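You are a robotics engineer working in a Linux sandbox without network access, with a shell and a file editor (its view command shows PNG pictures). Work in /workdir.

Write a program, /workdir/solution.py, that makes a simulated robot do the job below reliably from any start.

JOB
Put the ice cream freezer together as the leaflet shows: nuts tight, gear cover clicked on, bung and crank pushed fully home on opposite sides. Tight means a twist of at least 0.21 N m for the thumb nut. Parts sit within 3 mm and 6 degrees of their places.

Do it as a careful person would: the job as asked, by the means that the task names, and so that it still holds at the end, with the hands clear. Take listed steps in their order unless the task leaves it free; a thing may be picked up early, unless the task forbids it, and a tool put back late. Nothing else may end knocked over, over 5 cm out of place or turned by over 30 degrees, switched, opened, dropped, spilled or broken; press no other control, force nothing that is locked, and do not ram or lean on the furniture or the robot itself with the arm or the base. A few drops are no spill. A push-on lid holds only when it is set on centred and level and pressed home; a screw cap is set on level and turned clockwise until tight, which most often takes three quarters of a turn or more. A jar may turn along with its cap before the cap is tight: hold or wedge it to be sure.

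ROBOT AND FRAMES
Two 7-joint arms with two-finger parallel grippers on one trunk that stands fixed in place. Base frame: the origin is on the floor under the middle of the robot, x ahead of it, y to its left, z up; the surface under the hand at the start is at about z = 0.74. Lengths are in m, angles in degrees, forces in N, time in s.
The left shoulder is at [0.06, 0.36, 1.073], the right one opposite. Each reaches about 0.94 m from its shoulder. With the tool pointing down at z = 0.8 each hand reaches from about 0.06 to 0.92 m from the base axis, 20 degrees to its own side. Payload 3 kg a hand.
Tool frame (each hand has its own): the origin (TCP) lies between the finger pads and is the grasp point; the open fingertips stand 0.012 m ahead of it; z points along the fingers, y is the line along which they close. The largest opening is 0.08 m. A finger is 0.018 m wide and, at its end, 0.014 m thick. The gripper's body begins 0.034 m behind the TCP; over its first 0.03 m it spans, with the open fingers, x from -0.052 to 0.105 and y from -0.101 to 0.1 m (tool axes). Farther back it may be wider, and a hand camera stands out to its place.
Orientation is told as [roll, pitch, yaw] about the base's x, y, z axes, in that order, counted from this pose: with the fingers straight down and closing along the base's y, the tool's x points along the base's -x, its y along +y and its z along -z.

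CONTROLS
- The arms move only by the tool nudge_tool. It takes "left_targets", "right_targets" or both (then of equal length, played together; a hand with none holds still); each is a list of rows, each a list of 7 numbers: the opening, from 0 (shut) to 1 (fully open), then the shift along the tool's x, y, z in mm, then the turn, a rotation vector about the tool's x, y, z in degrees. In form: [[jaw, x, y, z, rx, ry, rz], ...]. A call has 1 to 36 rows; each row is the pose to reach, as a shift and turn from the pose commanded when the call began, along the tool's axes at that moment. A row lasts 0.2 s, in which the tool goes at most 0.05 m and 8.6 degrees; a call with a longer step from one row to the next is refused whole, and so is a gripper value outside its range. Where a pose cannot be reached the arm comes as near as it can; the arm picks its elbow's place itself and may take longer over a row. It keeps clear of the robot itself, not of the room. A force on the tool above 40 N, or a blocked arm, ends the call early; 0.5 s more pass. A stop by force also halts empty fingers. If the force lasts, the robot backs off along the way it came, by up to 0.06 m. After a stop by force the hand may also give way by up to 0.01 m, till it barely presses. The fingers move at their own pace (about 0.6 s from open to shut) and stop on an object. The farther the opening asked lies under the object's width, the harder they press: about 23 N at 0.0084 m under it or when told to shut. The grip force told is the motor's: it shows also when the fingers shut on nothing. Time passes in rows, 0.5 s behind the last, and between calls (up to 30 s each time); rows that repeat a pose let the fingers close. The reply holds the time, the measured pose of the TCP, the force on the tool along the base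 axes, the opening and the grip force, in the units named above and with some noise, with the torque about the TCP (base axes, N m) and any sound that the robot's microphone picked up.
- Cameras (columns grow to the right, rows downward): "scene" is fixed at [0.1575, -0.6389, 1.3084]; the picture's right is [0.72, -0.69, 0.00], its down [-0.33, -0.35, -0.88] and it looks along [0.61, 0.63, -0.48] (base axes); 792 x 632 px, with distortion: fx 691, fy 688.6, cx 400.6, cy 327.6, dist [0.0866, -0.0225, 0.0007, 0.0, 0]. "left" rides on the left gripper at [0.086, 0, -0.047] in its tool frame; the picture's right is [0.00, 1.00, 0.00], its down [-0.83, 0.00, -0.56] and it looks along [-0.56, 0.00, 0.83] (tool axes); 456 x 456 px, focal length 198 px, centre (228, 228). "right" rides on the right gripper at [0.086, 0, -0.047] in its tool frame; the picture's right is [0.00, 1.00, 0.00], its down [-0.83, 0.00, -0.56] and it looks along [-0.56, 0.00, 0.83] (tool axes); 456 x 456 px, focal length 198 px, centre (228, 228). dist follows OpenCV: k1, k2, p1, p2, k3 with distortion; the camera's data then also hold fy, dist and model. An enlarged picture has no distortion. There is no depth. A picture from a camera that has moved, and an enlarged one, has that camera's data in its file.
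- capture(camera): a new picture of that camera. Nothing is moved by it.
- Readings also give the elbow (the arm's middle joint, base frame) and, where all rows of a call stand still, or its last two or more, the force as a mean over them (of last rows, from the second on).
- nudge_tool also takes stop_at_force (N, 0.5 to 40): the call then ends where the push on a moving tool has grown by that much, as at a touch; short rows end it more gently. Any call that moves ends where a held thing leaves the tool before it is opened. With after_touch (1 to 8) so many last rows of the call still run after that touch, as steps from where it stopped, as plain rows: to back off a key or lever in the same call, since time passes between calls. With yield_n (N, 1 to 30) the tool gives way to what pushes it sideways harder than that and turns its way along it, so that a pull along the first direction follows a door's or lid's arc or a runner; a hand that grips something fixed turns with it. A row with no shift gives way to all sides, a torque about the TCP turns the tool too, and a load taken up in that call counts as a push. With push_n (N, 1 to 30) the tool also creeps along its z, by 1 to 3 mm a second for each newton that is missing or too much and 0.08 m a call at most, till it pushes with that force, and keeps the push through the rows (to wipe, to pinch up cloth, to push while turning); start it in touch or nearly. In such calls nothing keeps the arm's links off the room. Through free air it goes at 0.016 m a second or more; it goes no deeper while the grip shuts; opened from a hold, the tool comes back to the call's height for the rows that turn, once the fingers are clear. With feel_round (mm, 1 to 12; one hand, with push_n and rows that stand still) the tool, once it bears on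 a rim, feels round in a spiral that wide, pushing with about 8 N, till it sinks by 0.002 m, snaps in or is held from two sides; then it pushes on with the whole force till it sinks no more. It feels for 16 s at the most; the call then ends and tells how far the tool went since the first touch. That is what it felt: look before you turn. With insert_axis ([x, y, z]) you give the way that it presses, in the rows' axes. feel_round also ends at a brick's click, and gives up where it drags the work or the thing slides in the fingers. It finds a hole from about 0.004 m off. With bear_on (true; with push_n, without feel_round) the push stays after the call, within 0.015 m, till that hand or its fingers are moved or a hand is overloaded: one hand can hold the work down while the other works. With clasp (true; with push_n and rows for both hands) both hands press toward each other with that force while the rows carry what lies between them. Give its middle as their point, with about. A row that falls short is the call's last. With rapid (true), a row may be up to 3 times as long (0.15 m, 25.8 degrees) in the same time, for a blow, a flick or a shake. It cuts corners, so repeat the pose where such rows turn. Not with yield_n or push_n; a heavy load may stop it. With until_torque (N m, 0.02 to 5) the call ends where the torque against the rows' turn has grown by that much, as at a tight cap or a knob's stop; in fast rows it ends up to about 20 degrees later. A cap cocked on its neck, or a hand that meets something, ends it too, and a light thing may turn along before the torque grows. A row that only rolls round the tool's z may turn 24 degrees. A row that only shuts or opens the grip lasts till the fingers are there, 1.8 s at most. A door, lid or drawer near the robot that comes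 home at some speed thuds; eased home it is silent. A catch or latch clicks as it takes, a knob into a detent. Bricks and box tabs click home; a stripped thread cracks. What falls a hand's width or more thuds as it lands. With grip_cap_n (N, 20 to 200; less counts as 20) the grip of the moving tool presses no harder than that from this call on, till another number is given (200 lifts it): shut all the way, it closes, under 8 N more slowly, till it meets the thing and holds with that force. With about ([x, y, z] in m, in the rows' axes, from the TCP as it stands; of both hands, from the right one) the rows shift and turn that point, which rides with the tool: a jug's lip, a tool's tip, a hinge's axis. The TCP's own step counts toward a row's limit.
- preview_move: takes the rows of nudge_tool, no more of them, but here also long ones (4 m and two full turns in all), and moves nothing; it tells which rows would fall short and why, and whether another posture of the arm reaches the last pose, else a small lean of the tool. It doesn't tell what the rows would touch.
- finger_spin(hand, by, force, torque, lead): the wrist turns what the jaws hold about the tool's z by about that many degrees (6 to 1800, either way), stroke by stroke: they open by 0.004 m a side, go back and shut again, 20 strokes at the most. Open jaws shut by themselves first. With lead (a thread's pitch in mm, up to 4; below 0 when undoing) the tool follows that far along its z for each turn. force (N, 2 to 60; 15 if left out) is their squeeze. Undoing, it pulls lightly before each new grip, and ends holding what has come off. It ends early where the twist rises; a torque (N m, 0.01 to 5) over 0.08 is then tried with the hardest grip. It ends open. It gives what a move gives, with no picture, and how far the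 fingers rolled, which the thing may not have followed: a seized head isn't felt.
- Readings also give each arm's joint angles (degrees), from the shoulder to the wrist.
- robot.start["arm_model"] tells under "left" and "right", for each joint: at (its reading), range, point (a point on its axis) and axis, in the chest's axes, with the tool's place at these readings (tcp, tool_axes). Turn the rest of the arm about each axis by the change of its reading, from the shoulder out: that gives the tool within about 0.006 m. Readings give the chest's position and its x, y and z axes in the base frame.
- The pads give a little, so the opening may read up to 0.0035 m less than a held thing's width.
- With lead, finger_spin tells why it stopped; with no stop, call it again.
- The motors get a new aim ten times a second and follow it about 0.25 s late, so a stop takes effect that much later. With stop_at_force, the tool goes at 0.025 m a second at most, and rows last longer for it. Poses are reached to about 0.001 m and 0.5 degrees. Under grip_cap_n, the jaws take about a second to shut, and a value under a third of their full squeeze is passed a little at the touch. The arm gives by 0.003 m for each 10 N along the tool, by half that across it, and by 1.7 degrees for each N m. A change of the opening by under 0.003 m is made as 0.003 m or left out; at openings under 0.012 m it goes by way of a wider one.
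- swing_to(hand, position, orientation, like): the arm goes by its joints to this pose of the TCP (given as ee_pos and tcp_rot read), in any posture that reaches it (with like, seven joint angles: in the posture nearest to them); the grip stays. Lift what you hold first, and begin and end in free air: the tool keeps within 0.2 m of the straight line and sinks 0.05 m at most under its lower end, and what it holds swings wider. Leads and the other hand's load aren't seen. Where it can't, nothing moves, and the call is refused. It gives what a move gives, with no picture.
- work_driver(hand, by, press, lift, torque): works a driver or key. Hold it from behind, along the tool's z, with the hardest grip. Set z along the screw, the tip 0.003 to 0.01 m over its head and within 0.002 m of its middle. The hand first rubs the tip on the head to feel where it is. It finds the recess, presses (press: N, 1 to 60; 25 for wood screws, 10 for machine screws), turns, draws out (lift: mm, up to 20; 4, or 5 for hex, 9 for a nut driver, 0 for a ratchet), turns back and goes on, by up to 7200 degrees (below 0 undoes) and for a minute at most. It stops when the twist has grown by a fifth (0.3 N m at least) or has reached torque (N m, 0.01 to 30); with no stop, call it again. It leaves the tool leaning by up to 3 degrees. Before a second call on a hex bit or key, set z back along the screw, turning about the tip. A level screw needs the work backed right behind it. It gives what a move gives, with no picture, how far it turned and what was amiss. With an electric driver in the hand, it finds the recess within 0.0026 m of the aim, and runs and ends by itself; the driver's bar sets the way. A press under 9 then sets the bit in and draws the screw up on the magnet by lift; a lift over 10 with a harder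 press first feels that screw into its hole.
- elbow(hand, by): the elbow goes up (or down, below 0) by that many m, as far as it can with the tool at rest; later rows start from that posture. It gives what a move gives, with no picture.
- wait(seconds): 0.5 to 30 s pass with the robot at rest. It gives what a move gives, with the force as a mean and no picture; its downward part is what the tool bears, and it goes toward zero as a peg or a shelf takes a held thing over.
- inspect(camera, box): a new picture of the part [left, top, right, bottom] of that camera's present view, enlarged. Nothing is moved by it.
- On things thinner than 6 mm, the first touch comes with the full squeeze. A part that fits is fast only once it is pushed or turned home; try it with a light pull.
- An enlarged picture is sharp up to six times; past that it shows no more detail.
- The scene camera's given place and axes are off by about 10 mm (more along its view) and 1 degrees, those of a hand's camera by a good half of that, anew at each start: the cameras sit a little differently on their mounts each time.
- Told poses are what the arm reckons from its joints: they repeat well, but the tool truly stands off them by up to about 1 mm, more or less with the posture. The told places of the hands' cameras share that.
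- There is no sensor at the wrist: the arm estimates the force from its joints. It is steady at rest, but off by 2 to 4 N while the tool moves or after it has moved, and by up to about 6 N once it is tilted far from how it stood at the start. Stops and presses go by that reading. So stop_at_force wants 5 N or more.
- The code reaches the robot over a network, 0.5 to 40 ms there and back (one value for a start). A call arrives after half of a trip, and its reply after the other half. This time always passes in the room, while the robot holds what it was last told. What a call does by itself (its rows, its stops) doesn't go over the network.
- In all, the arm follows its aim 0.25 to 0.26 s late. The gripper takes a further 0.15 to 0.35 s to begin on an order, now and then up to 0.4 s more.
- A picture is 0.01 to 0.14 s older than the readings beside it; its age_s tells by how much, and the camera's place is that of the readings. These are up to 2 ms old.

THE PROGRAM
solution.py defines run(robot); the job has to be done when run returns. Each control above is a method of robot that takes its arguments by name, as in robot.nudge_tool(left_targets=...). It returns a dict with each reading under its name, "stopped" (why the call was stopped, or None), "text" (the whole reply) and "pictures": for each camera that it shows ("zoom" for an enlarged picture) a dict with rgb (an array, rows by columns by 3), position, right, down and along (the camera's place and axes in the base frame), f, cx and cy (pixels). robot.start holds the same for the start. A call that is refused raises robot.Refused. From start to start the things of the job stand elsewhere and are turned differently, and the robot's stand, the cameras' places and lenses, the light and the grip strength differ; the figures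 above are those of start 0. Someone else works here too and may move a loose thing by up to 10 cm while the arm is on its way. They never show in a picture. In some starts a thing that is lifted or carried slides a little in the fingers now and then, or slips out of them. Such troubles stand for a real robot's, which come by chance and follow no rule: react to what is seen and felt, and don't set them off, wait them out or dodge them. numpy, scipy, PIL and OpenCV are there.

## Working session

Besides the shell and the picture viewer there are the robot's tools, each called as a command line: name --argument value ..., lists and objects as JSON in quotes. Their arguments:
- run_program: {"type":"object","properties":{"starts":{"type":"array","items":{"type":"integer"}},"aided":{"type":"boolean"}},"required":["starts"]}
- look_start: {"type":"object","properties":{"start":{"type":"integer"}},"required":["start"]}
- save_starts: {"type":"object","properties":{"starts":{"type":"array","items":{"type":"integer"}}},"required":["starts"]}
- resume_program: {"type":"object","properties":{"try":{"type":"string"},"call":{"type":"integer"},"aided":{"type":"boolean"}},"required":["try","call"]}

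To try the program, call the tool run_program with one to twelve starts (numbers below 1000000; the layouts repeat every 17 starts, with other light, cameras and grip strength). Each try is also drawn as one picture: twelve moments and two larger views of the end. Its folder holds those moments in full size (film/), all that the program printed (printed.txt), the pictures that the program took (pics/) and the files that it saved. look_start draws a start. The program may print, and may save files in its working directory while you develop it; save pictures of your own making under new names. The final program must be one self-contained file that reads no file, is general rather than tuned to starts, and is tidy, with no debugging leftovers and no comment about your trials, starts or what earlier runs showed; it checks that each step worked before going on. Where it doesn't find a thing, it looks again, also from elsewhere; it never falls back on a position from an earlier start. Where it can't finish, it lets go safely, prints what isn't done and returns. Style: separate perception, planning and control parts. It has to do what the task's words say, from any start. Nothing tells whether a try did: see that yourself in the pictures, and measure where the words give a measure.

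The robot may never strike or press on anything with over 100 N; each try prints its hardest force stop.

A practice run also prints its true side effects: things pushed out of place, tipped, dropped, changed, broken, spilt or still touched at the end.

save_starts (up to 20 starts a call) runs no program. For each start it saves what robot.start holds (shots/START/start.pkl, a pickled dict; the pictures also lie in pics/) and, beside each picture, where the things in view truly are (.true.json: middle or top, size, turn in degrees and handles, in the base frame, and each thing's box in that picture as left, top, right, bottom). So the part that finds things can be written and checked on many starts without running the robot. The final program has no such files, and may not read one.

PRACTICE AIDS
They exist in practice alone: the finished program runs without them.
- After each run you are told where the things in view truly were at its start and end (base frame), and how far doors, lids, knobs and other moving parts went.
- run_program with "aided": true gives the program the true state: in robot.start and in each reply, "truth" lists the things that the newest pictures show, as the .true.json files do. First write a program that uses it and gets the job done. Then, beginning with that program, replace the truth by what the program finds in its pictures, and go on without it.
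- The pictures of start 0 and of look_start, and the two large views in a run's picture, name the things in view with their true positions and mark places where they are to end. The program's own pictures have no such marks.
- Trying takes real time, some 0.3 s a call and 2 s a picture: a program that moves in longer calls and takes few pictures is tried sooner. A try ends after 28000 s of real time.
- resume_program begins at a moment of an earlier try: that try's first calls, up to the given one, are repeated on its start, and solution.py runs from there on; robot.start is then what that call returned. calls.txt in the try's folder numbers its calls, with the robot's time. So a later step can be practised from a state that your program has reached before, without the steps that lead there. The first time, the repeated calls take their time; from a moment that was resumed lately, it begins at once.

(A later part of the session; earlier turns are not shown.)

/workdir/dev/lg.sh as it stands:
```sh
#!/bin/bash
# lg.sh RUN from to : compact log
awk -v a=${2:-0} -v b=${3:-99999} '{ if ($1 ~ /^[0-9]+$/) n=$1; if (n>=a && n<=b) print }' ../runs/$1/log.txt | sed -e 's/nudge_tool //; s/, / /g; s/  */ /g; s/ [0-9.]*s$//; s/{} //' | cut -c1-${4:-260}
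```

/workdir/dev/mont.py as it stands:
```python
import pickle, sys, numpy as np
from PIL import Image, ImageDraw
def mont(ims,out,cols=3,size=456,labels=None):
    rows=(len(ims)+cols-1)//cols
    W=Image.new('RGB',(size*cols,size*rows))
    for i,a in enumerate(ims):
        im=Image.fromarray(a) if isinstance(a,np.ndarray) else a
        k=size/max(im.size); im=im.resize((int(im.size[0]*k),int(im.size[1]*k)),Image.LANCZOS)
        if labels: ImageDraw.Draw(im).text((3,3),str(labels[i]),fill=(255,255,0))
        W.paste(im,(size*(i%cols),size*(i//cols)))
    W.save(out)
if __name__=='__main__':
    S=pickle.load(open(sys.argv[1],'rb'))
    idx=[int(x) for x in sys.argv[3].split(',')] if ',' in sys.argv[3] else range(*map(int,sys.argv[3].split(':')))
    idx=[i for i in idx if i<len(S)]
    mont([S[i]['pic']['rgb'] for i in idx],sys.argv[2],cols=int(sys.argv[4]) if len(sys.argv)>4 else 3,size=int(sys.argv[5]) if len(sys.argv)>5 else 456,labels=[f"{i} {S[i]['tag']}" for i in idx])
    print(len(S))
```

```bash
cd /workdir/dev; cat p6_job.py p7_assembly.py
```

```text
# ----------------------------------------------------------------------------
# Skills: looking, travelling, picking up and setting down
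# ----------------------------------------------------------------------------

PARKED = {"left": tool_pose((0.42, 0.50, 1.12), -25, 5), "right": tool_pose((0.42, -0.50, 1.12), 25, 5)}
LOOKOUTS = {
    "left": [tool_pose((0.60, 0.42, 1.12)), tool_pose((0.66, 0.30, 1.12), -70), tool_pose((0.66, 0.12, 1.12), 45, 10)],
    "right": [tool_pose((0.62, -0.32, 1.12)), tool_pose((0.66, -0.17, 1.12), 70), tool_pose((0.62, -0.02, 1.12), -45, 10)],
}
TABLE_MIDDLE = np.array([(0.62, -0.1, 0.8), (0.62, 0.26, 0.8), (0.9, -0.1, 0.9), (0.9, 0.26, 0.9)])
HOVER, ABOVE_ALL = 0.07, 1.0


class Worker:
    """The robot's skills with the parts on the table."""

    def __init__(self, robot):
        self.rig, self.scene = Rig(robot), Scene()
        self.hands, self.tub = self.rig.hands, self.scene["tub"]
        self.bracing = None
        self.last_seen, self.picked_from = {}, {}

    def other(self, hand):
        return self.hands["right" if hand.side == "left" else "left"]

    def load_of(self, hand):
        return next((thing for thing in self.scene.known() if thing.carrier is hand), None)

    def surroundings(self, but=(), hand=None):
        """The parts, but these and what they carry; with a hand, the other hand too."""
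        solids = [(thing.shape, thing.pose) for thing in self.scene.known(but) if thing.carrier not in but]
        if hand:
            solids.append((hand_shape(round(self.other(hand).gap, 3)), self.other(hand).pose))
        return Surroundings(solids)

    # Travelling

    def travel(self, hand, goal):
        load = self.load_of(hand)
        around = self.surroundings([load] if load else [], hand)
        legs = plan_route(hand.side, hand.pose, goal, max(hand.gap, hand.opening), load, around)
        if legs is None:
            raise Trouble(f"no clear way for the {hand.side} hand")
        if hand.follow([tool for leg in legs for tool in leg[:-1:2] + leg[-1:]]):
            raise Trouble(f"the {hand.side} hand was stopped on its way")

    def park(self, hand):
        if hand is not self.bracing and apart(hand.pose, PARKED[hand.side])[0] > 0.02:
            self.travel(hand, PARKED[hand.side])

    def reach(self, tools, opening, sides=SIDES):
        """Brings a free hand to the handiest of these tool poses; gives that hand."""
        around, options = self.surroundings(), []
        for hand, tool in itertools.product((self.hands[side] for side in sides), tools):
            distance, angle = apart(hand.pose, tool)
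            options.append((tool_cost(hand.side, [tool], opening, around) + 3 * distance + angle / 100, hand, tool))
        cost, hand, tool = min(options, key=lambda option: option[0])
        if not np.isfinite(cost):
            raise Trouble("no hand has room at the tub")
        self.park(self.other(hand))
        hand.opening = opening
        self.travel(hand, tool)
        return hand

    # Looking

    def look(self, hand, *subjects):
        """One picture for each subject: the whole view for None, else enlarged round these points."""
        stance, views = self.rig.stance(hand.side), []
        camera = hand.pose @ CAMERA @ twist(self.scene.mounts[hand.side])
        for points in subjects:
            box = None if points is None else box_round(apply(inverse(camera), points))
            if points is None or box is not None:
                views.append(self.scene.view(self.rig.picture(hand.side, box), stance))
        return views

    def survey(self):
        """Finds the parts and calibrates both cameras on them."""
        scene, wide, close = self.scene, [], []
        for side, hand in self.hands.items():
            self.park(self.other(hand))
            for lookout in LOOKOUTS[side]:
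                self.travel(hand, lookout)
                views = self.look(hand, None, TABLE_MIDDLE)
                wide.append(views[0])
                close += views[1:]
        if not scene.find_tub(wide):
            raise Trouble("the tub was not found")
        for thing in scene.things.values():
            if not thing.known:
                self.find(thing, wide)
        scene.calibrate([thing for thing in scene.known() if thing.carrier is None], wide + close)

    def find(self, thing, views):
        if thing.name != "dasher":
            return self.scene.find(thing, views)
        block = self.scene["block"]
        if not (block.known and self.scene.confirm(block, views)):
            self.scene.find(block, views)
        return self.scene.find_dasher(views)

    def lose(self, thing):
        """Forgets where a part is; gives the trouble that this means."""
        self.last_seen[thing] = thing.position
        thing.put(None)
        return Trouble(f"the {thing.name} is not where it should be")

    def search(self, thing):
        """Looks for a part from one lookout after the other."""
        near, views = self.last_seen.get(thing, TABLE_MIDDLE.mean(0)), []
        for side in SIDES if near[1] > 0 else SIDES[::-1]:
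            hand = self.hands[side]
            self.park(self.other(hand))
            for lookout in sorted(LOOKOUTS[side], key=lambda tool: np.linalg.norm(tool[:2, 3] - near[:2])):
                self.travel(hand, lookout)
                views += self.look(hand, None)
                if len(views) > 1 and self.find(thing, views):
                    return
        raise Trouble(f"the {thing.name} was not found")

    # Picking up and setting down

    def grip(self, hand, thing, grasp):
        self.park(self.other(hand))
        hand.opening = grasp.opening
        self.travel(hand, moved(thing.pose @ grasp.tool, HOVER * Z))
        views = self.look(hand, thing.outline)
        if not (self.scene.track_fitted if thing.carrier is self.tub else self.scene.confirm)(thing, views):
            raise self.lose(thing)
        goal = thing.pose @ grasp.tool
        hand.move(moved(goal, 0.035 * Z))
        stopped = hand.move(moved(goal, 0.008 * Z), stop_at_force=10) or hand.move(goal, stop_at_force=10)
        if stopped or not hand.take_hold(grasp.width):
            self.let_go(hand, grasp.opening)
            raise self.lose(thing)
        if thing.carrier is not self.tub:
            self.picked_from[thing] = thing.pose, thing.carrier
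        seen = inverse(hand.pose) @ thing.pose
        thing.put(hand.pose @ shift(y=-apply(seen, grasp.tool[:3, 3])[1]) @ seen, hand)

    def let_go(self, hand, opening, carrier=None, way=Z, distance=0.06):
        if load := self.load_of(hand):
            load.put(load.pose, carrier)
        hand.set_jaws(opening)
        hand.shift_by(way * 0.015, step=0.008)
        hand.shift_by(way * (distance - 0.015))

    def check_load(self, hand, views=None):
        thing = self.load_of(hand)
        if not self.scene.track_load(thing, views or self.look(hand, thing.outline)):
            raise Trouble(f"the {thing.name} does not sit well in the hand")

    def pick_up(self, thing, choice):
        hand = self.hands[choice.side]
        self.grip(hand, thing, choice.grasp)
        hand.shift_by(0.01 * Z, step=0.005)
        hand.shift_by(0.02 * Z, step=0.01)
        self.check_load(hand)
        return hand

    def set_down(self, hand, where, carrier=None):
        thing = self.load_of(hand)
        self.travel(hand, moved(where @ inverse(thing.local), 0.025 * Z))
        hand.move(moved(where @ inverse(thing.local), -0.5 * MM * Z), stop_at_force=8)
        self.let_go(hand, hand.gap + 0.02)
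        thing.put(where, carrier)
        if not self.scene.confirm(thing, self.look(hand, thing.outline)):
            raise self.lose(thing)

    def slide_tub(self, goal):
        """Slides and turns the tub, held by its rim or by a lug."""
        tub = self.tub

        def cost(side, grasp):
            tools = [where @ grasp.tool for where in [tub.pose] + sweep(tub.pose, goal, 0.04, 20)]
            if np.ptp([Posture.of(side, tool).roll for tool in tools]) > 200:
                return np.inf
            return (grasp.cost + 60 * drag_twist(tub.pose, goal, grasp.tool)
                    + tool_cost(side, tools[:1], grasp.opening, own) + tool_cost(side, tools, grasp.opening, around))

        for _ in range(4):
            distance, angle = apart(tub.pose, goal)
            if distance < 0.015 and angle < 7:
                return
            around = self.surroundings([tub])
            own = Surroundings([(lugs_shape() if piece is tub else piece.shape, piece.pose) for piece in self.scene.pieces(tub)])
            options = [(cost(side, grasp), side, grasp) for side in SIDES for grasp in grasps_for(tub)]
            least, side, grasp = min(options, key=lambda option: option[0])
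            if not np.isfinite(least):
                break
            hand = self.hands[side]
            self.grip(hand, tub, grasp)
            hold = inverse(tub.local)
            hand.follow([moved(where @ hold, 2 * MM * Z) for where in sweep(tub.pose, goal, 0.008, 3)] + [goal @ hold])
            self.let_go(hand, grasp.opening, distance=0.1)
            tub.put(tub.lying(*tub.position[:2], tub.yaw))
            if not self.scene.confirm(tub, self.look(hand, None), 0.028, 12):
                raise self.lose(tub)
        raise Trouble("the tub could not be brought within reach")

    # Getting out of trouble

    def recover(self):
        """Frees both hands and takes them up: a load goes back to where it was picked up."""
        self.rig.act("wait", seconds=1)
        self.bracing = None
        for hand in self.hands.values():
            load = self.load_of(hand)
            if load and (hand.slipped or load is self.tub):
                self.lose(load)
            if not self.load_of(hand):
                hand.set_jaws(min(max(hand.opening, hand.gap + 0.012), FULL_GAP))
                if hand.pose[2, 3] < ABOVE_ALL - 0.01:
                    self.travel(hand, lifted(hand.side, hand.pose, ABOVE_ALL))
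        for hand in self.hands.values():
            if load := self.load_of(hand):
                self.park(self.other(hand))
                self.set_down(hand, *self.picked_from[load])

    def persist(self, task, *arguments, tries=8):
        """Does the task; after a trouble it frees the hands and starts the task again."""
        for remaining in reversed(range(tries)):
            try:
                if remaining < tries - 1:
                    self.recover()
                return task(*arguments)
            except Trouble:
                if not remaining:
                    raise

    def withdraw(self):
        """Lets go of everything, without dropping it, and takes the hands away."""
        with contextlib.suppress(Trouble):
            self.persist(self.recover, tries=2)
        for hand in self.hands.values():
            with contextlib.suppress(Trouble):
                if self.load_of(hand):
                    hand.move(moved(hand.pose, (TABLE - hand.pose[2, 3]) * Z), stop_at_force=8)
                    self.let_go(hand, min(hand.gap + 0.02, FULL_GAP))
                self.park(hand)


# ----------------------------------------------------------------------------
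# The job, step by step as the leaflet shows it
# ----------------------------------------------------------------------------

BUNG_STATION = flat(0.708, 0.085, TABLE, -68)
BUILD_STATION = flat(0.672, 0.052, TABLE, -135)
FRAME_SEAT = 178.0
NUT_PITCH, NUT_OPENING, NUT_STROKE = 1.0 * MM, 0.036, 300.0
TIGHT = 0.25


@dataclass
class Brace:
    """Poses on the tub in which the open fingers of one hand take up a sideways push."""

    side: str
    tools: list
    opening: float


@dataclass
class Place:
    """Where a part goes, in the tub's frame, and how it gets there.

    It is lined up with its guide at the given distances from its seat, has surely gone in once it
    is nearer than engaged, and is let go no nearer than release.
    """

    position: tuple
    guide: str
    distances: tuple
    engaged: float
    release: float = -3 * MM
    way: np.ndarray = field(default_factory=lambda: -Z)
    station: np.ndarray = field(default_factory=lambda: BUILD_STATION)
    brace: Brace = None

    @property
    def pose(self):
        return pose(np.array(self.position) * MM)

    @property
    def sides(self):
        return [side for side in SIDES if not self.brace or side != self.brace.side]


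AT_WALL = Brace("right", [tool_pose((0.096, 0, 0.155), 0, tilt) for tilt in (10, 0, -8)], 0.06)
AT_HUB = Brace("left", [tool_pose((-0.046, 0, 0.195), 0, tilt) for tilt in (-12, -20)], 0.03)
PLACES = {
    "bung": Place((-SPOUT_END, 0, SPOUT_HEIGHT - 10), "tub", (0.035, 0.023), 0.012,
                  way=X, station=BUNG_STATION, brace=AT_WALL),
    "can": Place((0, 0, 14), "tub", (0.17,), 0.005),
    "dasher": Place((0, 0, 18), "can", (0.16,), 0.004),
    "lid": Place((0, 0, 146), "dasher", (0.076,), 0.008, 0.004),
    "frame": Place((0, 0, FRAME_SEAT), "tub", (0.045, 0.026), 0.004),
    "first nut": Place((0, STUD_SPAN, FRAME_SEAT + FRAME_PLATE), "first stud", (0.034, 0.02), 0.008),
    "second nut": Place((0, -STUD_SPAN, FRAME_SEAT + FRAME_PLATE), "second stud", (0.034, 0.02), 0.008),
    "gear": Place((0, 0, FRAME_SEAT + FRAME_PLATE), "dasher", (0.034,), 0.005, 0.001),
    "cover": Place((0, 0, FRAME_SEAT + 17), "frame", (0.03,), 0.006),
    "crank": Place((SOCKET_END, 0, FRAME_SEAT + SOCKET_HEIGHT), "frame", (0.056, 0.044), 0.025, 0.014,
                   way=-X, brace=AT_HUB),
}
ORDER = list(PLACES)


def turns_of(thing):
    """The turns about its axis that leave the part as it was."""
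    return [turn(Z, angle) for angle in np.arange(0, 360, thing.period or 15)]


class Fitting:
    """Plans how a part gets from the table to its seat."""

    def __init__(self, thing, seat, surroundings):
        place = PLACES[thing.name]
        back = -seat[:3, :3] @ place.way
        grasps = [grasp for grasp in grasps_for(thing) if not grasp.makeshift]
        self.planner = GraspPlanner(grasps, surroundings, place.sides)
        self.goals = [moved(seat, back * max(place.release + 2 * MM, 0)) @ spin for spin in turns_of(thing)]
        self.approach = back * place.distances[0]

    def choose(self, start):
        return self.planner.choose(start, self.goals, self.approach)


class Assembly(Worker):
    """Puts the freezer together."""

    def __init__(self, robot):
        super().__init__(robot)
        self.to_do = list(ORDER)

    def build(self):
        self.persist(self.survey, tries=3)
        first, second = self.scene["first nut"], self.scene["second nut"]
        if first.known and second.known and first.position[1] > second.position[1]:
            first.local, second.local = second.local, first.local
        while self.to_do:
            self.persist(self.fit, self.scene[self.to_do[0]])
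            self.to_do.pop(0)

    def fit(self, thing):
        place = PLACES[thing.name]
        self.find_lost()
        choice = None if self.engaged(thing) else self.plan(thing)
        if place.brace:
            self.brace(place)
        if choice:
            self.insert(thing, choice)
        self.secure(thing)
        if place.brace:
            self.stop_bracing(place)
        self.verify(thing)

    # Where the parts belong

    def seat_of(self, thing):
        """The part's pose once it is fitted, as its guide stands."""
        place = PLACES[thing.name]
        guide, seat = self.scene[place.guide], self.tub.pose @ place.pose
        if guide.kind == "stud":
            return moved(seat, (guide.position - seat[:3, 3]) * (1, 1, 0))
        if guide is self.tub:
            return seat
        spin = heading(guide.local) if guide.period else 0
        return self.tub.pose @ flat(*guide.local[:2, 3], 0, spin) @ place.pose

    def way_in(self, thing):
        return self.tub.pose[:3, :3] @ PLACES[thing.name].way

    def short(self, thing):
        """How far the part is from its seat, along its way in."""
        return float((self.seat_of(thing)[:3, 3] - thing.position) @ self.way_in(thing))

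    def engaged(self, thing):
        return thing.carrier is self.tub and self.short(thing) < PLACES[thing.name].engaged

    # Getting ready

    def find_lost(self):
        for thing in self.scene.things.values():
            if not thing.known and not self.fell_into_place(thing):
                self.search(thing)

    def fell_into_place(self, thing):
        if thing.name != self.to_do[0] or thing not in self.last_seen:
            return False
        seat = self.seat_of(thing)
        if np.linalg.norm(np.cross(self.last_seen[thing] - seat[:3, 3], self.way_in(thing))) > 0.04:
            return False
        thing.put(seat, self.tub)
        if not self.review(thing):
            thing.put(None)
        return thing.known

    def foresee(self, thing):
        """The part's fitting as it will be in its turn, with the tub at its station."""
        place, solids = PLACES[thing.name], []
        for other in self.scene.known([thing]):
            if other.name in ORDER[:ORDER.index(thing.name)]:
                solids.append((other.shape, place.station @ PLACES[other.name].pose))
            elif self.tub in (other, other.carrier):
                solids.append((other.shape, place.station @ inverse(self.tub.pose) @ other.pose))
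            else:
                solids.append((other.shape, other.pose))
        return Fitting(thing, place.station @ place.pose, Surroundings(solids))

    def tub_track(self, radius):
        """Points on the table that the tub's foot will pass within this radius of its middle."""
        stations = [self.tub.pose] + [PLACES[name].station for name in self.to_do[:2]]
        way = [self.tub.pose] + [where for a, b in zip(stations, stations[1:]) for where in sweep(a, b, 0.02, 180)]
        circle = np.array([turn(Z, angle)[:3, 0] for angle in range(0, 360, 6)])
        return np.vstack([where[:3, 3] + share * radius * circle for where in way for share in (0.3, 0.65, 1)])

    def loose(self):
        """The parts that still lie on the table."""
        return [self.scene[name] for name in self.to_do if self.scene[name].known and self.scene[name].carrier is None]

    def set_aside(self, thing):
        """Moves a part to a free place from which it can be fitted in its turn; tells whether that was possible."""
        fitting, planner = self.foresee(thing), GraspPlanner(grasps_for(thing), self.surroundings([thing]))
        if thing.name == "dasher" or not planner.choose(thing.pose, [thing.pose]):
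            return False
        others = [apply(other.pose, other.shape.skin(6 * MM)[0]) for other in self.scene.known([thing])]
        options = []
        for place in free_places(thing, np.vstack(others + [self.tub_track(0.12)]))[:240:3]:
            goals = [thing.lying(*place, thing.yaw + angle) for angle in range(0, 360, 30)]
            for group in ([goal] for goal in goals) if thing.period else [goals]:
                if (later := fitting.choose(group[0])) and (now := planner.choose(thing.pose, group)):
                    options.append((later.cost + now.cost + 8 * np.linalg.norm(place - thing.spot[:2]), now))
            if len(options) > (24 if thing.period else 8):
                break
        if options:
            choice = min(options, key=lambda option: option[0])[1]
            self.set_down(self.pick_up(thing, choice), choice.goal)
        return bool(options)

    def make_room(self, thing):
        """Moves a neighbour that keeps the hands from the part."""
        neighbours = sorted(self.loose(), key=lambda other: np.linalg.norm(other.spot - thing.spot))
        for other in neighbours + [self.tub]:
            planner = GraspPlanner(grasps_for(thing), self.surroundings([thing, other]))
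            if other is thing or not planner.choose(thing.pose, [thing.pose]):
                continue
            if other is self.tub:
                self.slide_tub(moved(other.pose, 0.06 * unit((other.position - thing.spot) * (1, 1, 0))))
                return
            if self.set_aside(other):
                return
        raise Trouble(f"no grasp serves for the {thing.name}")

    def bring_tub(self, station):
        """Clears the tub's way and its station, and slides it there."""
        track = cKDTree(self.tub_track(0.09)[:, :2])
        for thing in self.loose():
            if track.query(thing.outline[:, :2])[0].min() < 0.008:
                self.set_aside(thing)
        for thing in self.loose():
            if not self.foresee(thing).choose(thing.pose):
                self.set_aside(thing)
        self.slide_tub(station)

    def plan(self, thing):
        """The hand and the grasp for fitting the part, after moving what has to be moved."""
        station = PLACES[thing.name].station
        distance, angle = apart(self.tub.pose, station)
        if distance > 0.03 or angle > 15:
            self.bring_tub(station)
        if thing.name == "gear" and not self.review(self.scene["dasher"], along=False):
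            raise Trouble("the dasher's tip does not show")
        for remedy in range(4):
            if choice := Fitting(thing, self.seat_of(thing), self.surroundings([thing])).choose(thing.pose):
                return choice
            if remedy and not self.set_aside(thing):
                self.make_room(thing)
            self.bring_tub(station)
        raise Trouble(f"no grasp serves for the {thing.name}")

    # Putting in

    def see_tub(self, views):
        if not self.scene.track_tub(views):
            raise self.lose(self.tub)

    def brace(self, place):
        """Sets open fingers against the far side, so that the tub cannot slide away under a push."""
        brace, tub = place.brace, self.tub
        tools = [tub.pose @ moved(tool @ turn(Z, flip), 6 * MM * place.way) for tool in brace.tools for flip in (180, 0)]
        around = self.surroundings()
        hold = inverse(tub.pose) @ min(tools, key=lambda tool: tool_cost(brace.side, [tool], brace.opening, around))
        hand = self.reach([moved(tub.pose @ hold, 0.05 * Z)], brace.opening, [brace.side])
        self.see_tub(self.look(hand, tub.outline))
        if hand.move(tub.pose @ hold, stop_at_force=10):
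            raise Trouble("the bracing hand met something")
        hand.move(tub.pose @ moved(hold, -9 * MM * place.way), step=0.002, stop_at_force=6)
        self.bracing = hand

    def stop_bracing(self, place):
        hand, self.bracing = self.bracing, None
        hand.shift_by(8 * MM * self.tub.pose[:3, :3] @ place.way)
        hand.shift_by(0.07 * Z)

    def sight(self, hand, thing):
        """Measures the tub, the part's guide and the part in the hand in the same pictures."""
        guide, way = self.scene[PLACES[thing.name].guide], self.way_in(thing)
        ahead = thing.outline + way * min(self.short(thing), 0.04)
        views = self.look(hand, self.tub.outline, np.vstack([thing.outline, ahead]))
        self.check_load(hand, views)
        self.see_tub(views)
        if guide is not self.tub:
            self.scene.track_fitted(guide, views)

    def insert(self, thing, choice):
        place = PLACES[thing.name]
        spin = pose(axes=(inverse(self.seat_of(thing)) @ choice.goal)[:3, :3])
        hand = self.pick_up(thing, choice)

        def short_by(distance):
            return moved(self.seat_of(thing) @ spin, -distance * self.way_in(thing)) @ inverse(thing.local)

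        self.travel(hand, short_by(place.distances[0]))
        for _ in range(3):
            for distance in place.distances:
                hand.move(short_by(distance), step=0.006)
                self.sight(hand, thing)
                hand.move(short_by(distance), step=0.006)
            if not (distance > 0.05 and hand.move(short_by(0.025), step=0.008, stop_at_force=10)):
                hand.move(short_by(place.release), step=1.5 * MM, stop_at_force=14 if place.brace else 8)
            if self.short(thing) > place.engaged:
                hand.feel_for_hole(self.way_in(thing))
                hand.move(short_by(place.release), step=1.5 * MM, stop_at_force=14 if place.brace else 8)
            if self.short(thing) < place.engaged:
                away = {"bung": -self.way_in(thing), "crank": -hand.pose[:3, 2]}.get(thing.name, Z)
                self.let_go(hand, choice.grasp.width + 0.014, self.tub, away, 0.04)
                return
            hand.shift_by((self.short(thing) - place.distances[0]) * self.way_in(thing), step=0.006)
        raise Trouble(f"the {thing.name} does not go in")

    # Making fast

    def secure(self, thing):
        if thing.kind == "nut":
            self.tighten(thing)
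        elif thing.kind == "lid":
            self.press_home(thing, (0, 0, 28), [0], 0.016)
        elif thing.kind == "cover":
            self.press_home(thing, (0, 0, 41.5), [0, -15], 0.0)
        elif thing.kind == "bung":
            self.press_home(thing, (-18, 0, 10), [38], 0.0)
        elif thing.kind == "crank":
            self.press_home(thing, (26, 0, 0), [45, 30, 60], 0.0)

    def press_home(self, thing, point, pitches, gap):
        """Pushes the part along its way in with the fingertips, at this point of it (mm)."""
        place, way, point = PLACES[thing.name], self.way_in(thing), apply(thing.pose, np.array(point) * MM)
        yaws = [heading(pose(axes=np.c_[-way, Y, Z]))] if place.brace else range(0, 360, 15)
        tools = [tool_pose(point - 0.024 * way, yaw, pitch) for yaw in yaws for pitch in pitches]
        hand = self.reach(tools, gap + 0.014, place.sides)
        hand.set_jaws(gap)
        pressed = hand.press(point, way, 32)
        hand.set_jaws(0.04)
        thing.put(moved(thing.pose, self.short(thing) * way), self.tub)
        if not pressed:
            raise Trouble(f"the {thing.name} could not be pressed home")

    def see_nut(self, hand, nut):
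        if not self.scene.track_fitted(nut, self.look(hand, nut.outline), -Z):
            raise self.lose(nut)
        return nut.position

    def tighten(self, nut):
        """Turns the nut down its stud, stroke by stroke, till the fingers feel it hold."""
        hand = self.reach([tool_pose(nut.position + 0.04 * Z, yaw) for yaw in range(0, 360, 15)], NUT_OPENING)
        hand.roll(30 - hand.wound, NUT_OPENING)
        seen = self.see_nut(hand, nut)
        hand.roll(-180, NUT_OPENING)
        middle = (seen + self.see_nut(hand, nut)) / 2
        if hand.move(pose(middle + 0.0125 * Z, upright(hand.pose)[:3, :3]), step=0.004, stop_at_force=10):
            raise Trouble(f"the hand met the {nut.name}")
        for _ in range(12):
            hand.roll(-NUT_STROKE / 2 - hand.wound, NUT_OPENING)
            hand.roll(15, 0.0)
            if hand.gap < 0.02:
                raise self.lose(nut)
            if hand.roll(NUT_STROKE - 15, 0.0, lead=NUT_PITCH, until_torque=TIGHT + 0.03) and self.holds_fast(hand):
                nut.put(moved(nut.pose, -self.short(nut) * Z), self.tub)
                self.let_go(hand, 0.04)
                return
        raise Trouble(f"the {nut.name} does not get tight")

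    @staticmethod
    def holds_fast(hand):
        """Turns on slowly; tells whether the twist rose to that of a tight nut."""
        if hand.wound > NUT_STROKE / 2 - 65:
            hand.roll(-90, NUT_OPENING)
        twists = []
        for _ in range(9):
            hand.roll(7, 0.0, step=3.5)
            twists.append(hand.twist)
        return sorted(twists)[-2] > TIGHT

    # Checking

    def review(self, thing, along=True):
        """Looks at a part on the tub with an empty hand; tells whether it shows there."""
        top = np.r_[thing.position[:2], thing.outline[:, 2].max()]
        tools = [aimed_at(top, distance, yaw, pitch) for distance in (0.17, 0.23) for yaw in range(0, 360, 15) for pitch in (0, -20)]
        back = inverse(self.tub.pose)
        tools = [tool for tool in tools if not self.tub.shape.hides(apply(back, [top]), (back @ tool @ CAMERA)[:3, 3]).any()]
        hand = self.reach(tools, 0.06)
        views = self.look(hand, self.tub.outline, thing.outline[thing.outline[:, 2] > top[2] - 0.05])
        self.see_tub(views)
        return self.scene.track_fitted(thing, views, self.way_in(thing) if along else None)

    def verify(self, thing):
        if not self.review(thing):
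            raise self.lose(thing)
        if self.short(thing) > 2 * MM:
            raise Trouble(f"the {thing.name} is not home")


def run(robot):
    job = Assembly(robot)
    try:
        job.build()
    except Trouble as trouble:
        print(f"Stopped: {trouble}. Not done: {', '.join(job.to_do)}.")
    else:
        print("The freezer is put together.")
    finally:
        job.withdraw()
```

```bash
cd /workdir/dev; cat harness.py build.py vm.py off.py
```

```text
# ---- development harness (not part of the final program) ----
import pickle, time, base64, traceback, re
class Tap:
    def __init__(s, robot, n0): s.r=robot; s.n=n0; s.start=robot.start; s.Refused=robot.Refused; s.truth={}; s.log=open('log.txt','w'); s.clock=0
    def __getattr__(s, name):
        def f(**k):
            t=time.time()
            try: r=getattr(s.r,name)(**k)
            finally: s.n+=1
            s.clock=r.get('clock',s.clock)
            for x in r.get('truth') or []: s.truth[x['name']+(str(sum('nut' in y['name'] and y['centre'][1]>x['centre'][1] for y in r['truth'])) if 'nut' in x['name'] else '')]=x
            if name not in('inspect','capture','preview_move'):
                h=k.get('hand') or ('left' if 'left_targets' in k else 'right'); rows=k.get(h+'_targets',[])
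                rest=' | '.join(l for l in r['text'].split('\n') if l and not l.startswith(('left_','right_','chest','clock','left joints allow','right joints allow','stopped')))
                print(s.n,name,h,len(rows),np.round(rows[-1],1).tolist() if rows else '',{a:b for a,b in k.items() if 'targets' not in a},'->',r[h+'_ee_pos'],r[h+'_tcp_rot'],'F',r[h+'_contact_force'],'gap',r[h+'_finger_gap'],round(r[h+'_grip_force']),'t',s.clock,(r['stopped'] or '').replace('; the commanded pose is now the measured one','').replace('the force on the tool changed by as much as was asked','FORCE'),rest,(lambda o:('OTHER',r[o+'_ee_pos'],r[o+'_contact_force']) if np.linalg.norm(r[o+'_contact_force'])>6 else '')('left' if h=='right' else 'right'),'%.1fs'%(time.time()-t),file=s.log,flush=True)
            return r
        return f
JOB=None; SHOTS=[]
def say(*a): print('##',f'[{JOB.rig.robot.n}]',*a,file=JOB.rig.robot.log,flush=True)
def state_of(job):
    sc=job.scene; nm=lambda c: getattr(c,'side',None) or getattr(c,'name',None)
    return dict(things={n:(t.local,nm(t.carrier)) for n,t in sc.things.items()},mounts=sc.mounts,w=sc.mount_weight,tc=sc.table_colours,op={s:h.opening for s,h in job.hands.items()},held={s:h.held_width for s,h in job.hands.items()},
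        n=job.rig.robot.n,reading={k:v for k,v in job.rig.reading.items() if k not in('pictures',)},to_do=job.to_do,seen={t.name:p for t,p in job.last_seen.items()},picked={t.name:(p,nm(c)) for t,(p,c) in job.picked_from.items()},bracing=nm(job.bracing))
def checkpoint(name):
    pickle.dump(state_of(JOB),open(f'ck_{name}.pkl','wb')); say('checkpoint',name)
def restore(job,st):
    sc=job.scene; by=lambda c: job.hands.get(c) or sc.things.get(c)
    for n,(l,c) in st['things'].items(): sc[n].local=l; sc[n].carrier=by(c)
    sc.mounts=st['mounts']; sc.mount_weight=st['w']; sc.table_colours=st['tc']
    for s,h in job.hands.items(): h.opening=st['op'][s]; h.held_width=st.get('held',{}).get(s,0)
    job.to_do=list(st.get('to_do',job.to_do)); job.last_seen={sc[n]:p for n,p in st.get('seen',{}).items()}; job.picked_from={sc[n]:(p,by(c)) for n,(p,c) in st.get('picked',{}).items()}; job.bracing=by(st.get('bracing'))
    if 'left_ee_pos' not in job.rig.reading: job.rig.reading=st['reading']
def fmt(T): return 'None' if T is None else '%s rot %s'%(np.round(T[:3,3]/MM,1),np.round(Rotation.from_matrix(T[:3,:3]).as_euler('xyz',degrees=True),1))
def overlay(sc,view,things,k=1):
    im=cv2.resize(view.rgb,None,fx=k,fy=k,interpolation=cv2.INTER_CUBIC).copy()
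    for t in things:
        if not t.known: continue
        w=sc.pose_in(view,t); P=sc.edge_points(view,t,w)[0]
        for u in sc.project(view,apply(w,P)): cv2.circle(im,tuple(int(x) for x in ((u+.5)*k-.5)*16),14*k,(255,0,255),-1,cv2.LINE_AA,4)
    return im
NV=[0]
def dump(views,things,tag):
    for v in views:
        NV[0]+=1; im=overlay(JOB.scene,v,things); cv2.putText(im,f'{NV[0]} {tag}',(3,14),0,.5,(255,255,0),1)
        cv2.imwrite(f'v{NV[0]:03d}.jpg',im[...,::-1],[1,90])
_vi=View.__init__
def _init(s,p,st): _vi(s,p,st); s.picture=p
View.__init__=_init
def wrap_method(cls,name,before=None,after=None):
    raw=cls.__dict__[name]; static=isinstance(raw,staticmethod); f=raw.__func__ if static else raw
    def g(*a,**k):
        if before: before(*a,**k)
        r=f(*a,**k)
        if after: after(r,*a,**k)
        return r
    setattr(cls,name,staticmethod(g) if static else g)
LAST=[None]
wrap_method(Scene,'agreement',after=lambda r,*a:LAST.__setitem__(0,r))
def _shown(r,s,thing,views):
    print('#  agree',thing.name,np.round(LAST[0],2),'' if r else 'NO',getattr(thing.carrier,'side',None) or getattr(thing.carrier,'name',''),fmt(thing.local),'v%d'%(NV[0]+1),file=JOB.rig.robot.log,flush=True); dump(views[-3:],[thing],thing.name)
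wrap_method(Scene,'shows',after=_shown)
def _found(r,s,thing,views):
    say('find',thing.name,len(views),fmt(thing.local),np.round(s.agreement(thing,views),2) if r else '')
    if JOB.last_seen: dump(views[-2:],[thing],'find '+thing.name)
wrap_method(Scene,'find',after=_found)
def truth(*names):
    for k,t in JOB.rig.robot.truth.items():
        if any(n in k for n in names): say('TRUTH',k,t['centre'],t['yaw'],t['tilt'],t['foot_top_z'])
def _trouble(s,*a):
    Exception.__init__(s,*a); say('TROUBLE',*a,[f'{f.name}' for f in traceback.extract_stack()[:-1] if f.name not in('g','<module>','run','experiment','build','persist')][-5:]); print(JOB.rig.robot.n,JOB.to_do[:1],*a)
Trouble.__init__=_trouble
wrap_method(Assembly,'fit',before=lambda s,t:(checkpoint(t.name.replace(' ','')+'_%d'%s.rig.robot.n)),after=lambda r,s,t:(say('DONE',t.name,fmt(t.local),'short %.1f'%(s.short(t)/MM),'clicks',s.rig.clicks),truth('tub',t.kind)))
wrap_method(Worker,'recover',before=lambda s:checkpoint('recover_%d'%s.rig.robot.n))
wrap_method(Worker,'grip',before=lambda s,h,t,g:say('grip',t.name,h.side,fmt(t.pose@g.tool)))
wrap_method(Worker,'set_down',before=lambda s,h,w,c=None:say('set_down',s.load_of(h).name,fmt(w)))
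wrap_method(Worker,'let_go',before=lambda s,h,o,c=None,*a,**k:c and say('release',s.load_of(h).name,fmt(inverse(s.seat_of(s.load_of(h)))@s.load_of(h).pose)))
wrap_method(Hand,'feel_for_hole',before=lambda h,w:say('FEEL',JOB.load_of(h).name,fmt(inverse(JOB.seat_of(JOB.load_of(h)))@JOB.load_of(h).pose)))
TW=[]
_tw=Hand.twist.fget
Hand.twist=property(lambda h:(TW.append(_tw(h)),TW[-1])[1])
wrap_method(Assembly,'holds_fast',after=lambda r,h:(say('twists',np.round(TW,2),r),TW.clear()))
def run(robot):
    global JOB
    np.set_printoptions(suppress=True,linewidth=200)
    st=pickle.loads(base64.b64decode(STATE)) if STATE else None
    JOB=Assembly(Tap(robot,st['n'] if st else 0)); t=time.time()
    if st:
        restore(JOB,st); d=[np.linalg.norm(np.subtract(JOB.rig.reading[h+'_ee_pos'],st['reading'][h+'_ee_pos'])) for h in SIDES]
        say('replay off by',np.round(np.array(d)/MM,1))
        if max(d)>.006: print('DIVERGED'); return
    try: experiment(JOB); print('ALL DONE')
    except Exception as e: print('STOP',JOB.rig.robot.n,repr(e),[f'{f.name}:{f.lineno}' for f in traceback.extract_tb(e.__traceback__)][2:]); say(traceback.format_exc())
    finally:
        if not JOB.to_do or st is None: JOB.withdraw()
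    say('real s',round(time.time()-t))
def go_on(j,tries=8):
    while j.to_do:
        j.persist(j.fit,j.scene[j.to_do[0]],tries=tries); j.to_do.pop(0)
import sys,glob,base64,pickle,os
os.chdir(os.path.dirname(os.path.abspath(__file__)))
src=''.join(open(f).read() for f in sorted(glob.glob('p[0-9]_*.py')))
if len(sys.argv)>1:
    st=''
    if len(sys.argv)>2:
        b=open(f'../runs/{sys.argv[2]}/ck_{sys.argv[3]}.pkl','rb').read(); d=pickle.loads(b); d['n']+=int(sys.argv[4]) if len(sys.argv)>4 else 0; b=pickle.dumps(d); st=base64.b64encode(b).decode(); print('resume',sys.argv[2],'call',pickle.loads(b)['n'])
    src+=open('harness.py').read()+f'\nSTATE={st!r}\n'+open(sys.argv[1]).read()
compile(src,'s','exec'); open('../solution.py','w').write(src)
import sys,glob
from mont import mont
from PIL import Image
d='../runs/'+sys.argv[1]; fs=sorted(glob.glob(d+'/v*.jpg'))
if len(sys.argv)>2:
    idx=[int(x) for x in sys.argv[2].split(',')] if ',' in sys.argv[2] else range(*map(int,sys.argv[2].split(':')))
    fs=[d+'/v%03d.jpg'%i for i in idx if d+'/v%03d.jpg'%i in fs]
c=int(sys.argv[3]) if len(sys.argv)>3 else 4
mont([Image.open(f) for f in fs],'/tmp/a.png',min(c,len(fs)),int(sys.argv[4]) if len(sys.argv)>4 else 400); print(len(fs))
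exec(open('load.py').read())
import pickle,time
np.set_printoptions(suppress=True,linewidth=200)
def fmt(T): return '%s rot %s'%(np.round(T[:3,3]/MM,1),np.round(Rotation.from_matrix(T[:3,:3]).as_euler('xyz',degrees=True),1))
class R:
    Refused=Exception
def job_from(path):
    st=pickle.load(open(path,'rb')); r=R(); r.start=dict(st['reading'])
    job=(globals().get('Assembly') or Worker)(r); sc=job.scene
    for n,(l,c) in st['things'].items(): sc[n].local=l; sc[n].carrier=job.hands.get(c) or sc.things.get(c)
    sc.mounts=st['mounts']; sc.mount_weight=st['w']; sc.table_colours=st['tc']
    for s,h in job.hands.items(): h.opening=st['op'][s]
    return job
```

```bash
cd /workdir/dev; ./lg.sh 028_start1 0 9999 230 | grep -E '^#' | head -120
```

```text
## [325] replay off by [0.1 0.9]
## [328] checkpoint firstnut_328
# agree first nut [0.96 0.94] tub [ 1. 105.1 187.5] rot [-0. -0. 0.] v1
# agree first nut [0.96 0.95] tub [ 0.5 104. 187.3] rot [-0. -0. 0.] v2
## [346] twists [ 0.39 0.31 0.14 -0.03 -0.16 0.22 0.52 0.52 0.16] True
# agree tub [0.82 0.81] [671.2 52. 740.8] rot [ -0.1 -0.3 -134. ] v3
# agree first nut [0.96 0.97] tub [ -0.8 103.6 187.5] rot [0. 0. 0.] v5
## [352] DONE first nut [ -0.8 103.6 187.5] rot [0. 0. 0.] short -0.5 clicks 0
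## [352] TRUTH wooden freezer tub [0.67 0.051 0.839] -133.0 0 [0.74 0.939]
## [352] TRUTH thumb nut0 [0.55 0.17 0.747] -5.0 0 [0.74 0.755]
## [352] TRUTH thumb nut1 [0.747 -0.018 0.935] 23.0 0 [0.928 0.943]
## [352] checkpoint secondnut_352
## [352] grip second nut left [549.4 169.8 756. ] rot [180. -20. -90.]
# agree second nut [0.96 0.93] [549.6 169.6 740. ] rot [-0. 0. -0.] v7
# agree second nut [0.96 0.91] left [-4.9 0.6 14.3] rot [-160.5 -0.2 -90.3] v8
## [362] set_down second nut [630. 260. 740.] rot [ 0. 0. -0.]
# agree second nut [0.96 0.93] [630. 259.8 740. ] rot [-0. -0. -0.] v9
## [368] grip second nut left [630. 259.8 753.5] rot [-180. 0. 135.]
# agree second nut [0.96 0.93] [630.5 259.7 740. ] rot [ 0. 0. -0.] v10
# agree second nut [0.96 0.94] left [-0.1 -0.2 12.9] rot [179.9 -0.3 135.2] v11
# agree second nut [0.98 0.97] left [ 0.2 -0.1 13.2] rot [-180. -0.2 135.2] v12
# agree tub [0.78 0.83] [671.2 53.5 740.6] rot [ -0.1 0. -133.6] v14
# agree second stud [0.93 0. ] tub [ 0. -104.1 0. ] rot [-0. -0. -0.] v16
# agree second nut [0.98 0.97] left [ 0.1 -0.3 13. ] rot [-180. -0.2 135.2] v18
# agree tub [0.8 0.73] [671.2 53.6 740.6] rot [ -0.1 0.1 -133.6] v20
# agree second stud [0.96 0. ] tub [ 0.1 -104.2 0.1] rot [-0. -0. -0.] v22
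## [387] release second nut [0.3 0.4 6. ] rot [ -0.2 -0.2 134.9]
# agree second nut [0.96 0.92] tub [ 0.3 -103.2 193.8] rot [ -0.2 -0.2 134.9] v24
# agree second nut [0.96 0.91] tub [ 0.7 -103.6 193.5] rot [ -0.2 -0.2 134.9] v25
## [429] twists [ 0.05 -0.02 0.27 0.37 0.54 0.4 0.26 0.16 0.07] True
# agree tub [0.89 0.84] [670.9 53.1 740.9] rot [ -0.2 -0.2 -133.9] v26
# agree second nut [0.98 0.94] tub [ 1.2 -103.6 187. ] rot [ -0.2 -0.2 134.9] v28
## [435] DONE second nut [ 1.2 -103.6 187. ] rot [ -0.2 -0.2 134.9] short -1.0 clicks 0
## [435] TRUTH wooden freezer tub [0.67 0.051 0.839] -133.0 0 [0.74 0.939]
## [435] TRUTH thumb nut0 [0.596 0.125 0.935] -31.0 0 [0.928 0.943]
## [435] TRUTH thumb nut1 [0.747 -0.018 0.935] 23.0 0 [0.928 0.943]
## [435] checkpoint gear_435
# agree tub [0.93 0.88] [671.7 53.1 741. ] rot [ -0.1 -0.1 -133.9] v30
# agree dasher [0.95 0. ] tub [-1.1 -0.5 17.1] rot [ -0. -0.2 -177.2] v32
## [438] grip gear left [586.7 435.8 763. ] rot [180. 0. 97.1]
# agree gear [0.92 0.92] [587.1 435. 740. ] rot [-0. -0. 7.7] v34
# agree gear [0.97 0.92] left [ 0.9 -0.4 22.5] rot [-179.2 -0. 89.8] v35
# agree gear [0.94 0.96] left [ 0.1 0.5 22.5] rot [-179.2 0. 89.8] v36
# agree tub [0.85 0.84] [672.1 52.4 740.7] rot [ 0.1 -0.1 -133.7] v38
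# agree dasher [0. 0.] NO tub [-1.1 -0.5 17.1] rot [ -0. -0.2 -177.2] v40
## [453] release gear [-0.3 0.3 -0.1] rot [ 0.1 -0.1 -90.1]
# agree tub [0.88 0.78] [671.9 52.3 740.6] rot [ 0.1 -0.1 -133.8] v42
# agree gear [0.92 0.92] tub [ -1.5 -0.7 188.1] rot [ 0.1 -0.1 92.9] v44
## [459] DONE gear [ -1.5 -0.7 188.1] rot [ 0.1 -0.1 92.9] short 0.1 clicks 0
## [459] TRUTH wooden freezer tub [0.67 0.051 0.839] -133.0 0 [0.74 0.939]
## [459] TRUTH gear frame [0.648 0.029 0.933] -134.0 0 [0.918 0.949]
## [459] TRUTH drive gear [0.672 0.055 0.939] -131.0 0 [0.928 0.95]
## [459] TRUTH gear cover [0.838 -0.323 0.761] -13.0 0 [0.74 0.782]
## [459] checkpoint cover_459
## [459] grip cover right [ 837. -323.9 782. ] rot [-180. -0. -135.]
# agree cover [0.89 0.93] [ 837.6 -322.5 740. ] rot [ 0. -0. -0.] v46
# agree cover [0.84 0.85] right [ 0.2 -0.3 41.6] rot [ 178.7 -0.9 -134.7] v47
## [470] TROUBLE the load slipped out of the right hand ['fit' 'insert' 'travel' 'follow' 'play']
## [470] checkpoint recover_470
## [472] TROUBLE the cover is not where it should be ['_run_module_as_main' '_run_code' 'go_on' 'recover' 'lose']
## [474] checkpoint cover_474
## [478] find cover 2 None 
## [480] find cover 3 None 
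## [483] find cover 4 None 
## [485] find cover 5 [ 764. -323.3 740. ] rot [-0. 0. 0.] [0.39 0.77]
## [485] grip cover right [ 764. -323.3 782. ] rot [-180. -0. -165.]
# agree cover [0.2 0.64] NO [ 766.9 -319.5 740. ] rot [-0. -0. -0.] v56
## [488] TROUBLE the cover is not where it should be ['fit' 'insert' 'pick_up' 'grip' 'lose']
## [488] checkpoint recover_488
## [492] checkpoint cover_492
## [496] find cover 2 [ 753.8 -307.9 740. ] rot [ 0. -0. 0.] [0.43 0.76]
## [496] grip cover right [ 753.8 -307.9 782. ] rot [ 180. 0. -165.]
# agree cover [0.31 0.72] NO [ 760.9 -311.6 740. ] rot [-0. 0. -0.] v59
## [498] TROUBLE the cover is not where it should be ['fit' 'insert' 'pick_up' 'grip' 'lose']
## [498] Traceback (most recent call last):
## [498] real s 460
```

View /workdir/runs/028_start1/film.png

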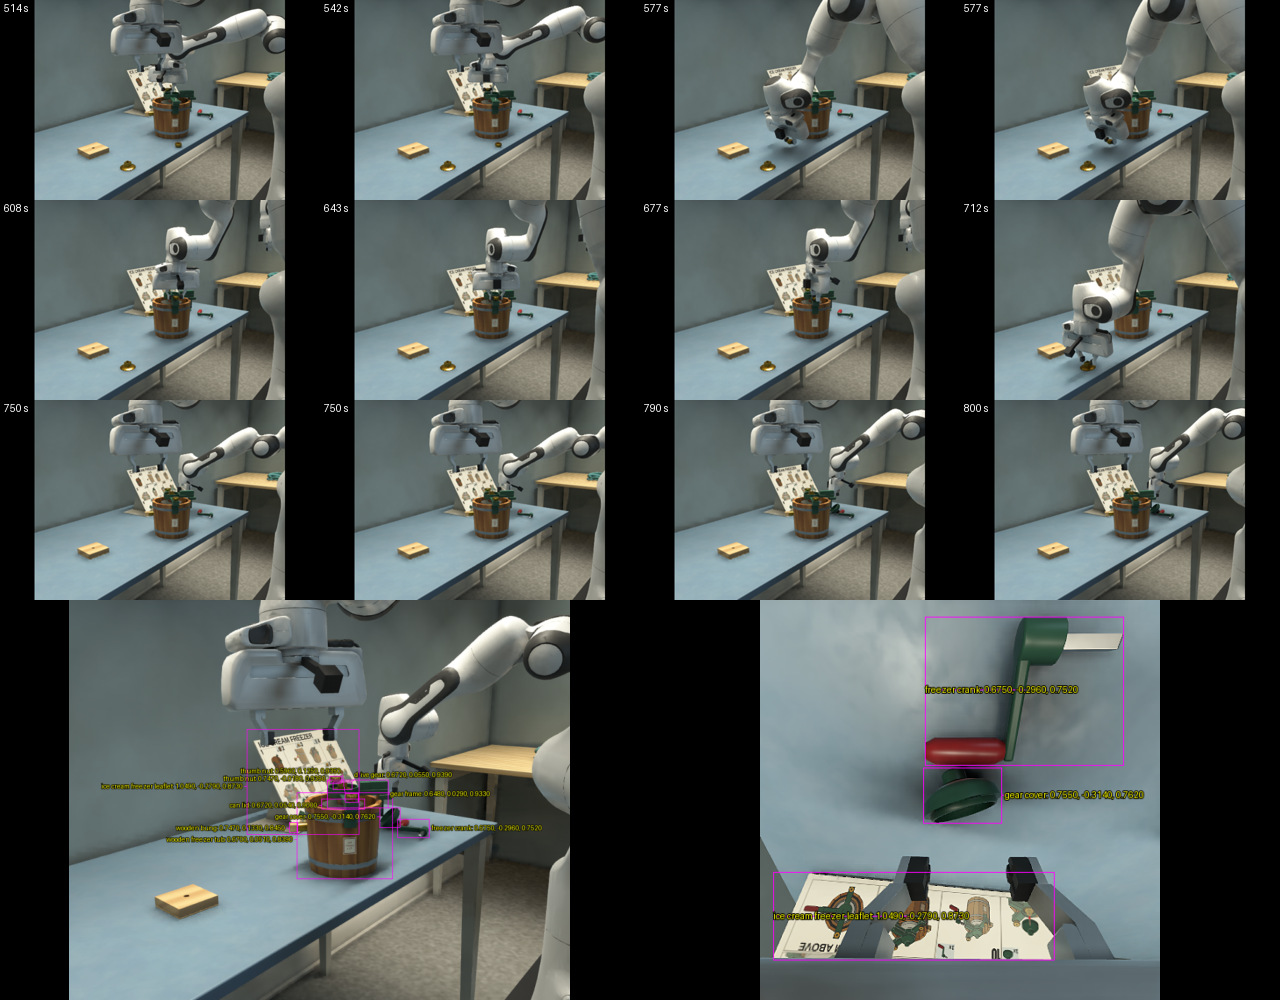

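```bash
cd /workdir/dev; ./lg.sh 028_start1 459 475 330; python3 vm.py 028_start1 44,46,47,54,55,56,58,59 4 400
```

```text
460 left 18 [0.8 129.2 -492.8 -76.3 4.7 3.6 -109.6] -> [0.4217 0.5003 1.1209] [0.1 5.1 -25.0] F [2.4 -0.5 -0.6] gap 0.0607 0 t 738.6
461 right 19 [0.6 -472.8 -16.6 228.6 0.8 -5.0 -19.8] -> [0.8364 -0.3231 0.8524] [0.1 0.2 45.0] F [-1.1 -0.3 1.0] gap 0.0462 0 t 743.0
# agree cover [0.89 0.93] [ 837.6 -322.5 740. ] rot [ 0. -0. -0.] v46
463 right 2 [0.6 -1.5 -0.5 35.4 0.1 -0.2 -0.0] -> [0.8377 -0.3231 0.8169] [-0.1 -0.4 44.9] F [-2.8 -0.2 1.1] gap 0.0462 0 t 744.0
464 right 2 [0.6 -0.2 0.5 26.9 -0.1 0.4 -0.1] {'stop_at_force': 10} -> [0.8382 -0.3222 0.7903] [0.0 0.2 44.9] F [-0.7 -0.7 -0.7] gap 0.0462 0 t 745.6
465 right 1 [0.6 0.5 0.2 8.3 0.0 -0.2 -0.1] {'stop_at_force': 10} -> [0.8372 -0.3228 0.7815] [0.0 0.2 44.9] F [-2.1 -0.2 -0.5] gap 0.0462 0 t 746.4
466 right 2 [0.0 0.0 0.0 0.0 0.0 0.0 0.0] -> [0.8373 -0.3228 0.7816] [0.1 0.2 45.3] F [-1.9 0.4 -0.5] gap 0.0222 39 t 747.8
467 right 3 [0.0 0.0 0.0 -10.0 0.0 0.0 0.0] -> [0.838 -0.3222 0.791] [0.0 0.2 45.4] F [0.6 -0.5 -1.6] gap 0.0222 39 t 748.9
468 right 3 [0.0 0.1 0.0 -20.0 0.0 0.0 0.0] -> [0.8378 -0.3227 0.8115] [0.0 0.2 45.4] F [-0.7 -0.3 -2.0] gap 0.0222 39 t 750.0
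# agree cover [0.84 0.85] right [ 0.2 -0.3 41.6] rot [ 178.7 -0.9 -134.7] v47
470 right 24 [0.0 -149.1 381.6 -196.2 -0.2 -1.6 -1.2] -> [0.8352 -0.323 0.9561] [0.1 0.2 45.3] F [-1.7 0.2 0.0] gap 0.0 27 t 752.2 stopped in row 6 (right hand): the held thing left the tool heard: thud
## [470] TROUBLE the load slipped out of the right hand ['fit' 'insert' 'travel' 'follow' 'play']
## [470] checkpoint recover_470
471 wait right 0 {'seconds': 1} -> [0.8353 -0.3228 0.9564] [0.0 0.2 45.3] F [-1.3 0.4 0.3] gap 0.0 28 t 753.8
472 left 2 [0.9 0.0 0.0 0.0 0.0 0.0 0.0] -> [0.4219 0.5001 1.1208] [0.2 5.2 -25.2] F [0.1 -0.4 -0.2] gap 0.0725 0 t 754.9
## [472] TROUBLE the cover is not where it should be ['_run_module_as_main' '_run_code' 'go_on' 'recover' 'lose']
473 right 2 [0.2 0.0 0.0 0.0 0.0 0.0 0.0] -> [0.8353 -0.3228 0.9564] [0.0 0.2 45.4] F [-1.3 0.4 0.3] gap 0.0118 0 t 756.2
474 right 2 [0.2 0.2 0.0 -43.6 0.0 0.0 0.0] -> [0.8356 -0.3228 0.9997] [0.0 0.2 45.4] F [-0.3 0.2 -1.4] gap 0.0118 0 t 757.2
## [474] checkpoint cover_474
475 right 9 [0.2 149.8 155.5 -119.8 -0.1 -0.2 45.4] -> [0.6191 -0.3197 1.1198] [-0.1 0.2 0.0] F [-0.2 -0.6 -0.2] gap 0.0118 0 t 759.5
8
```

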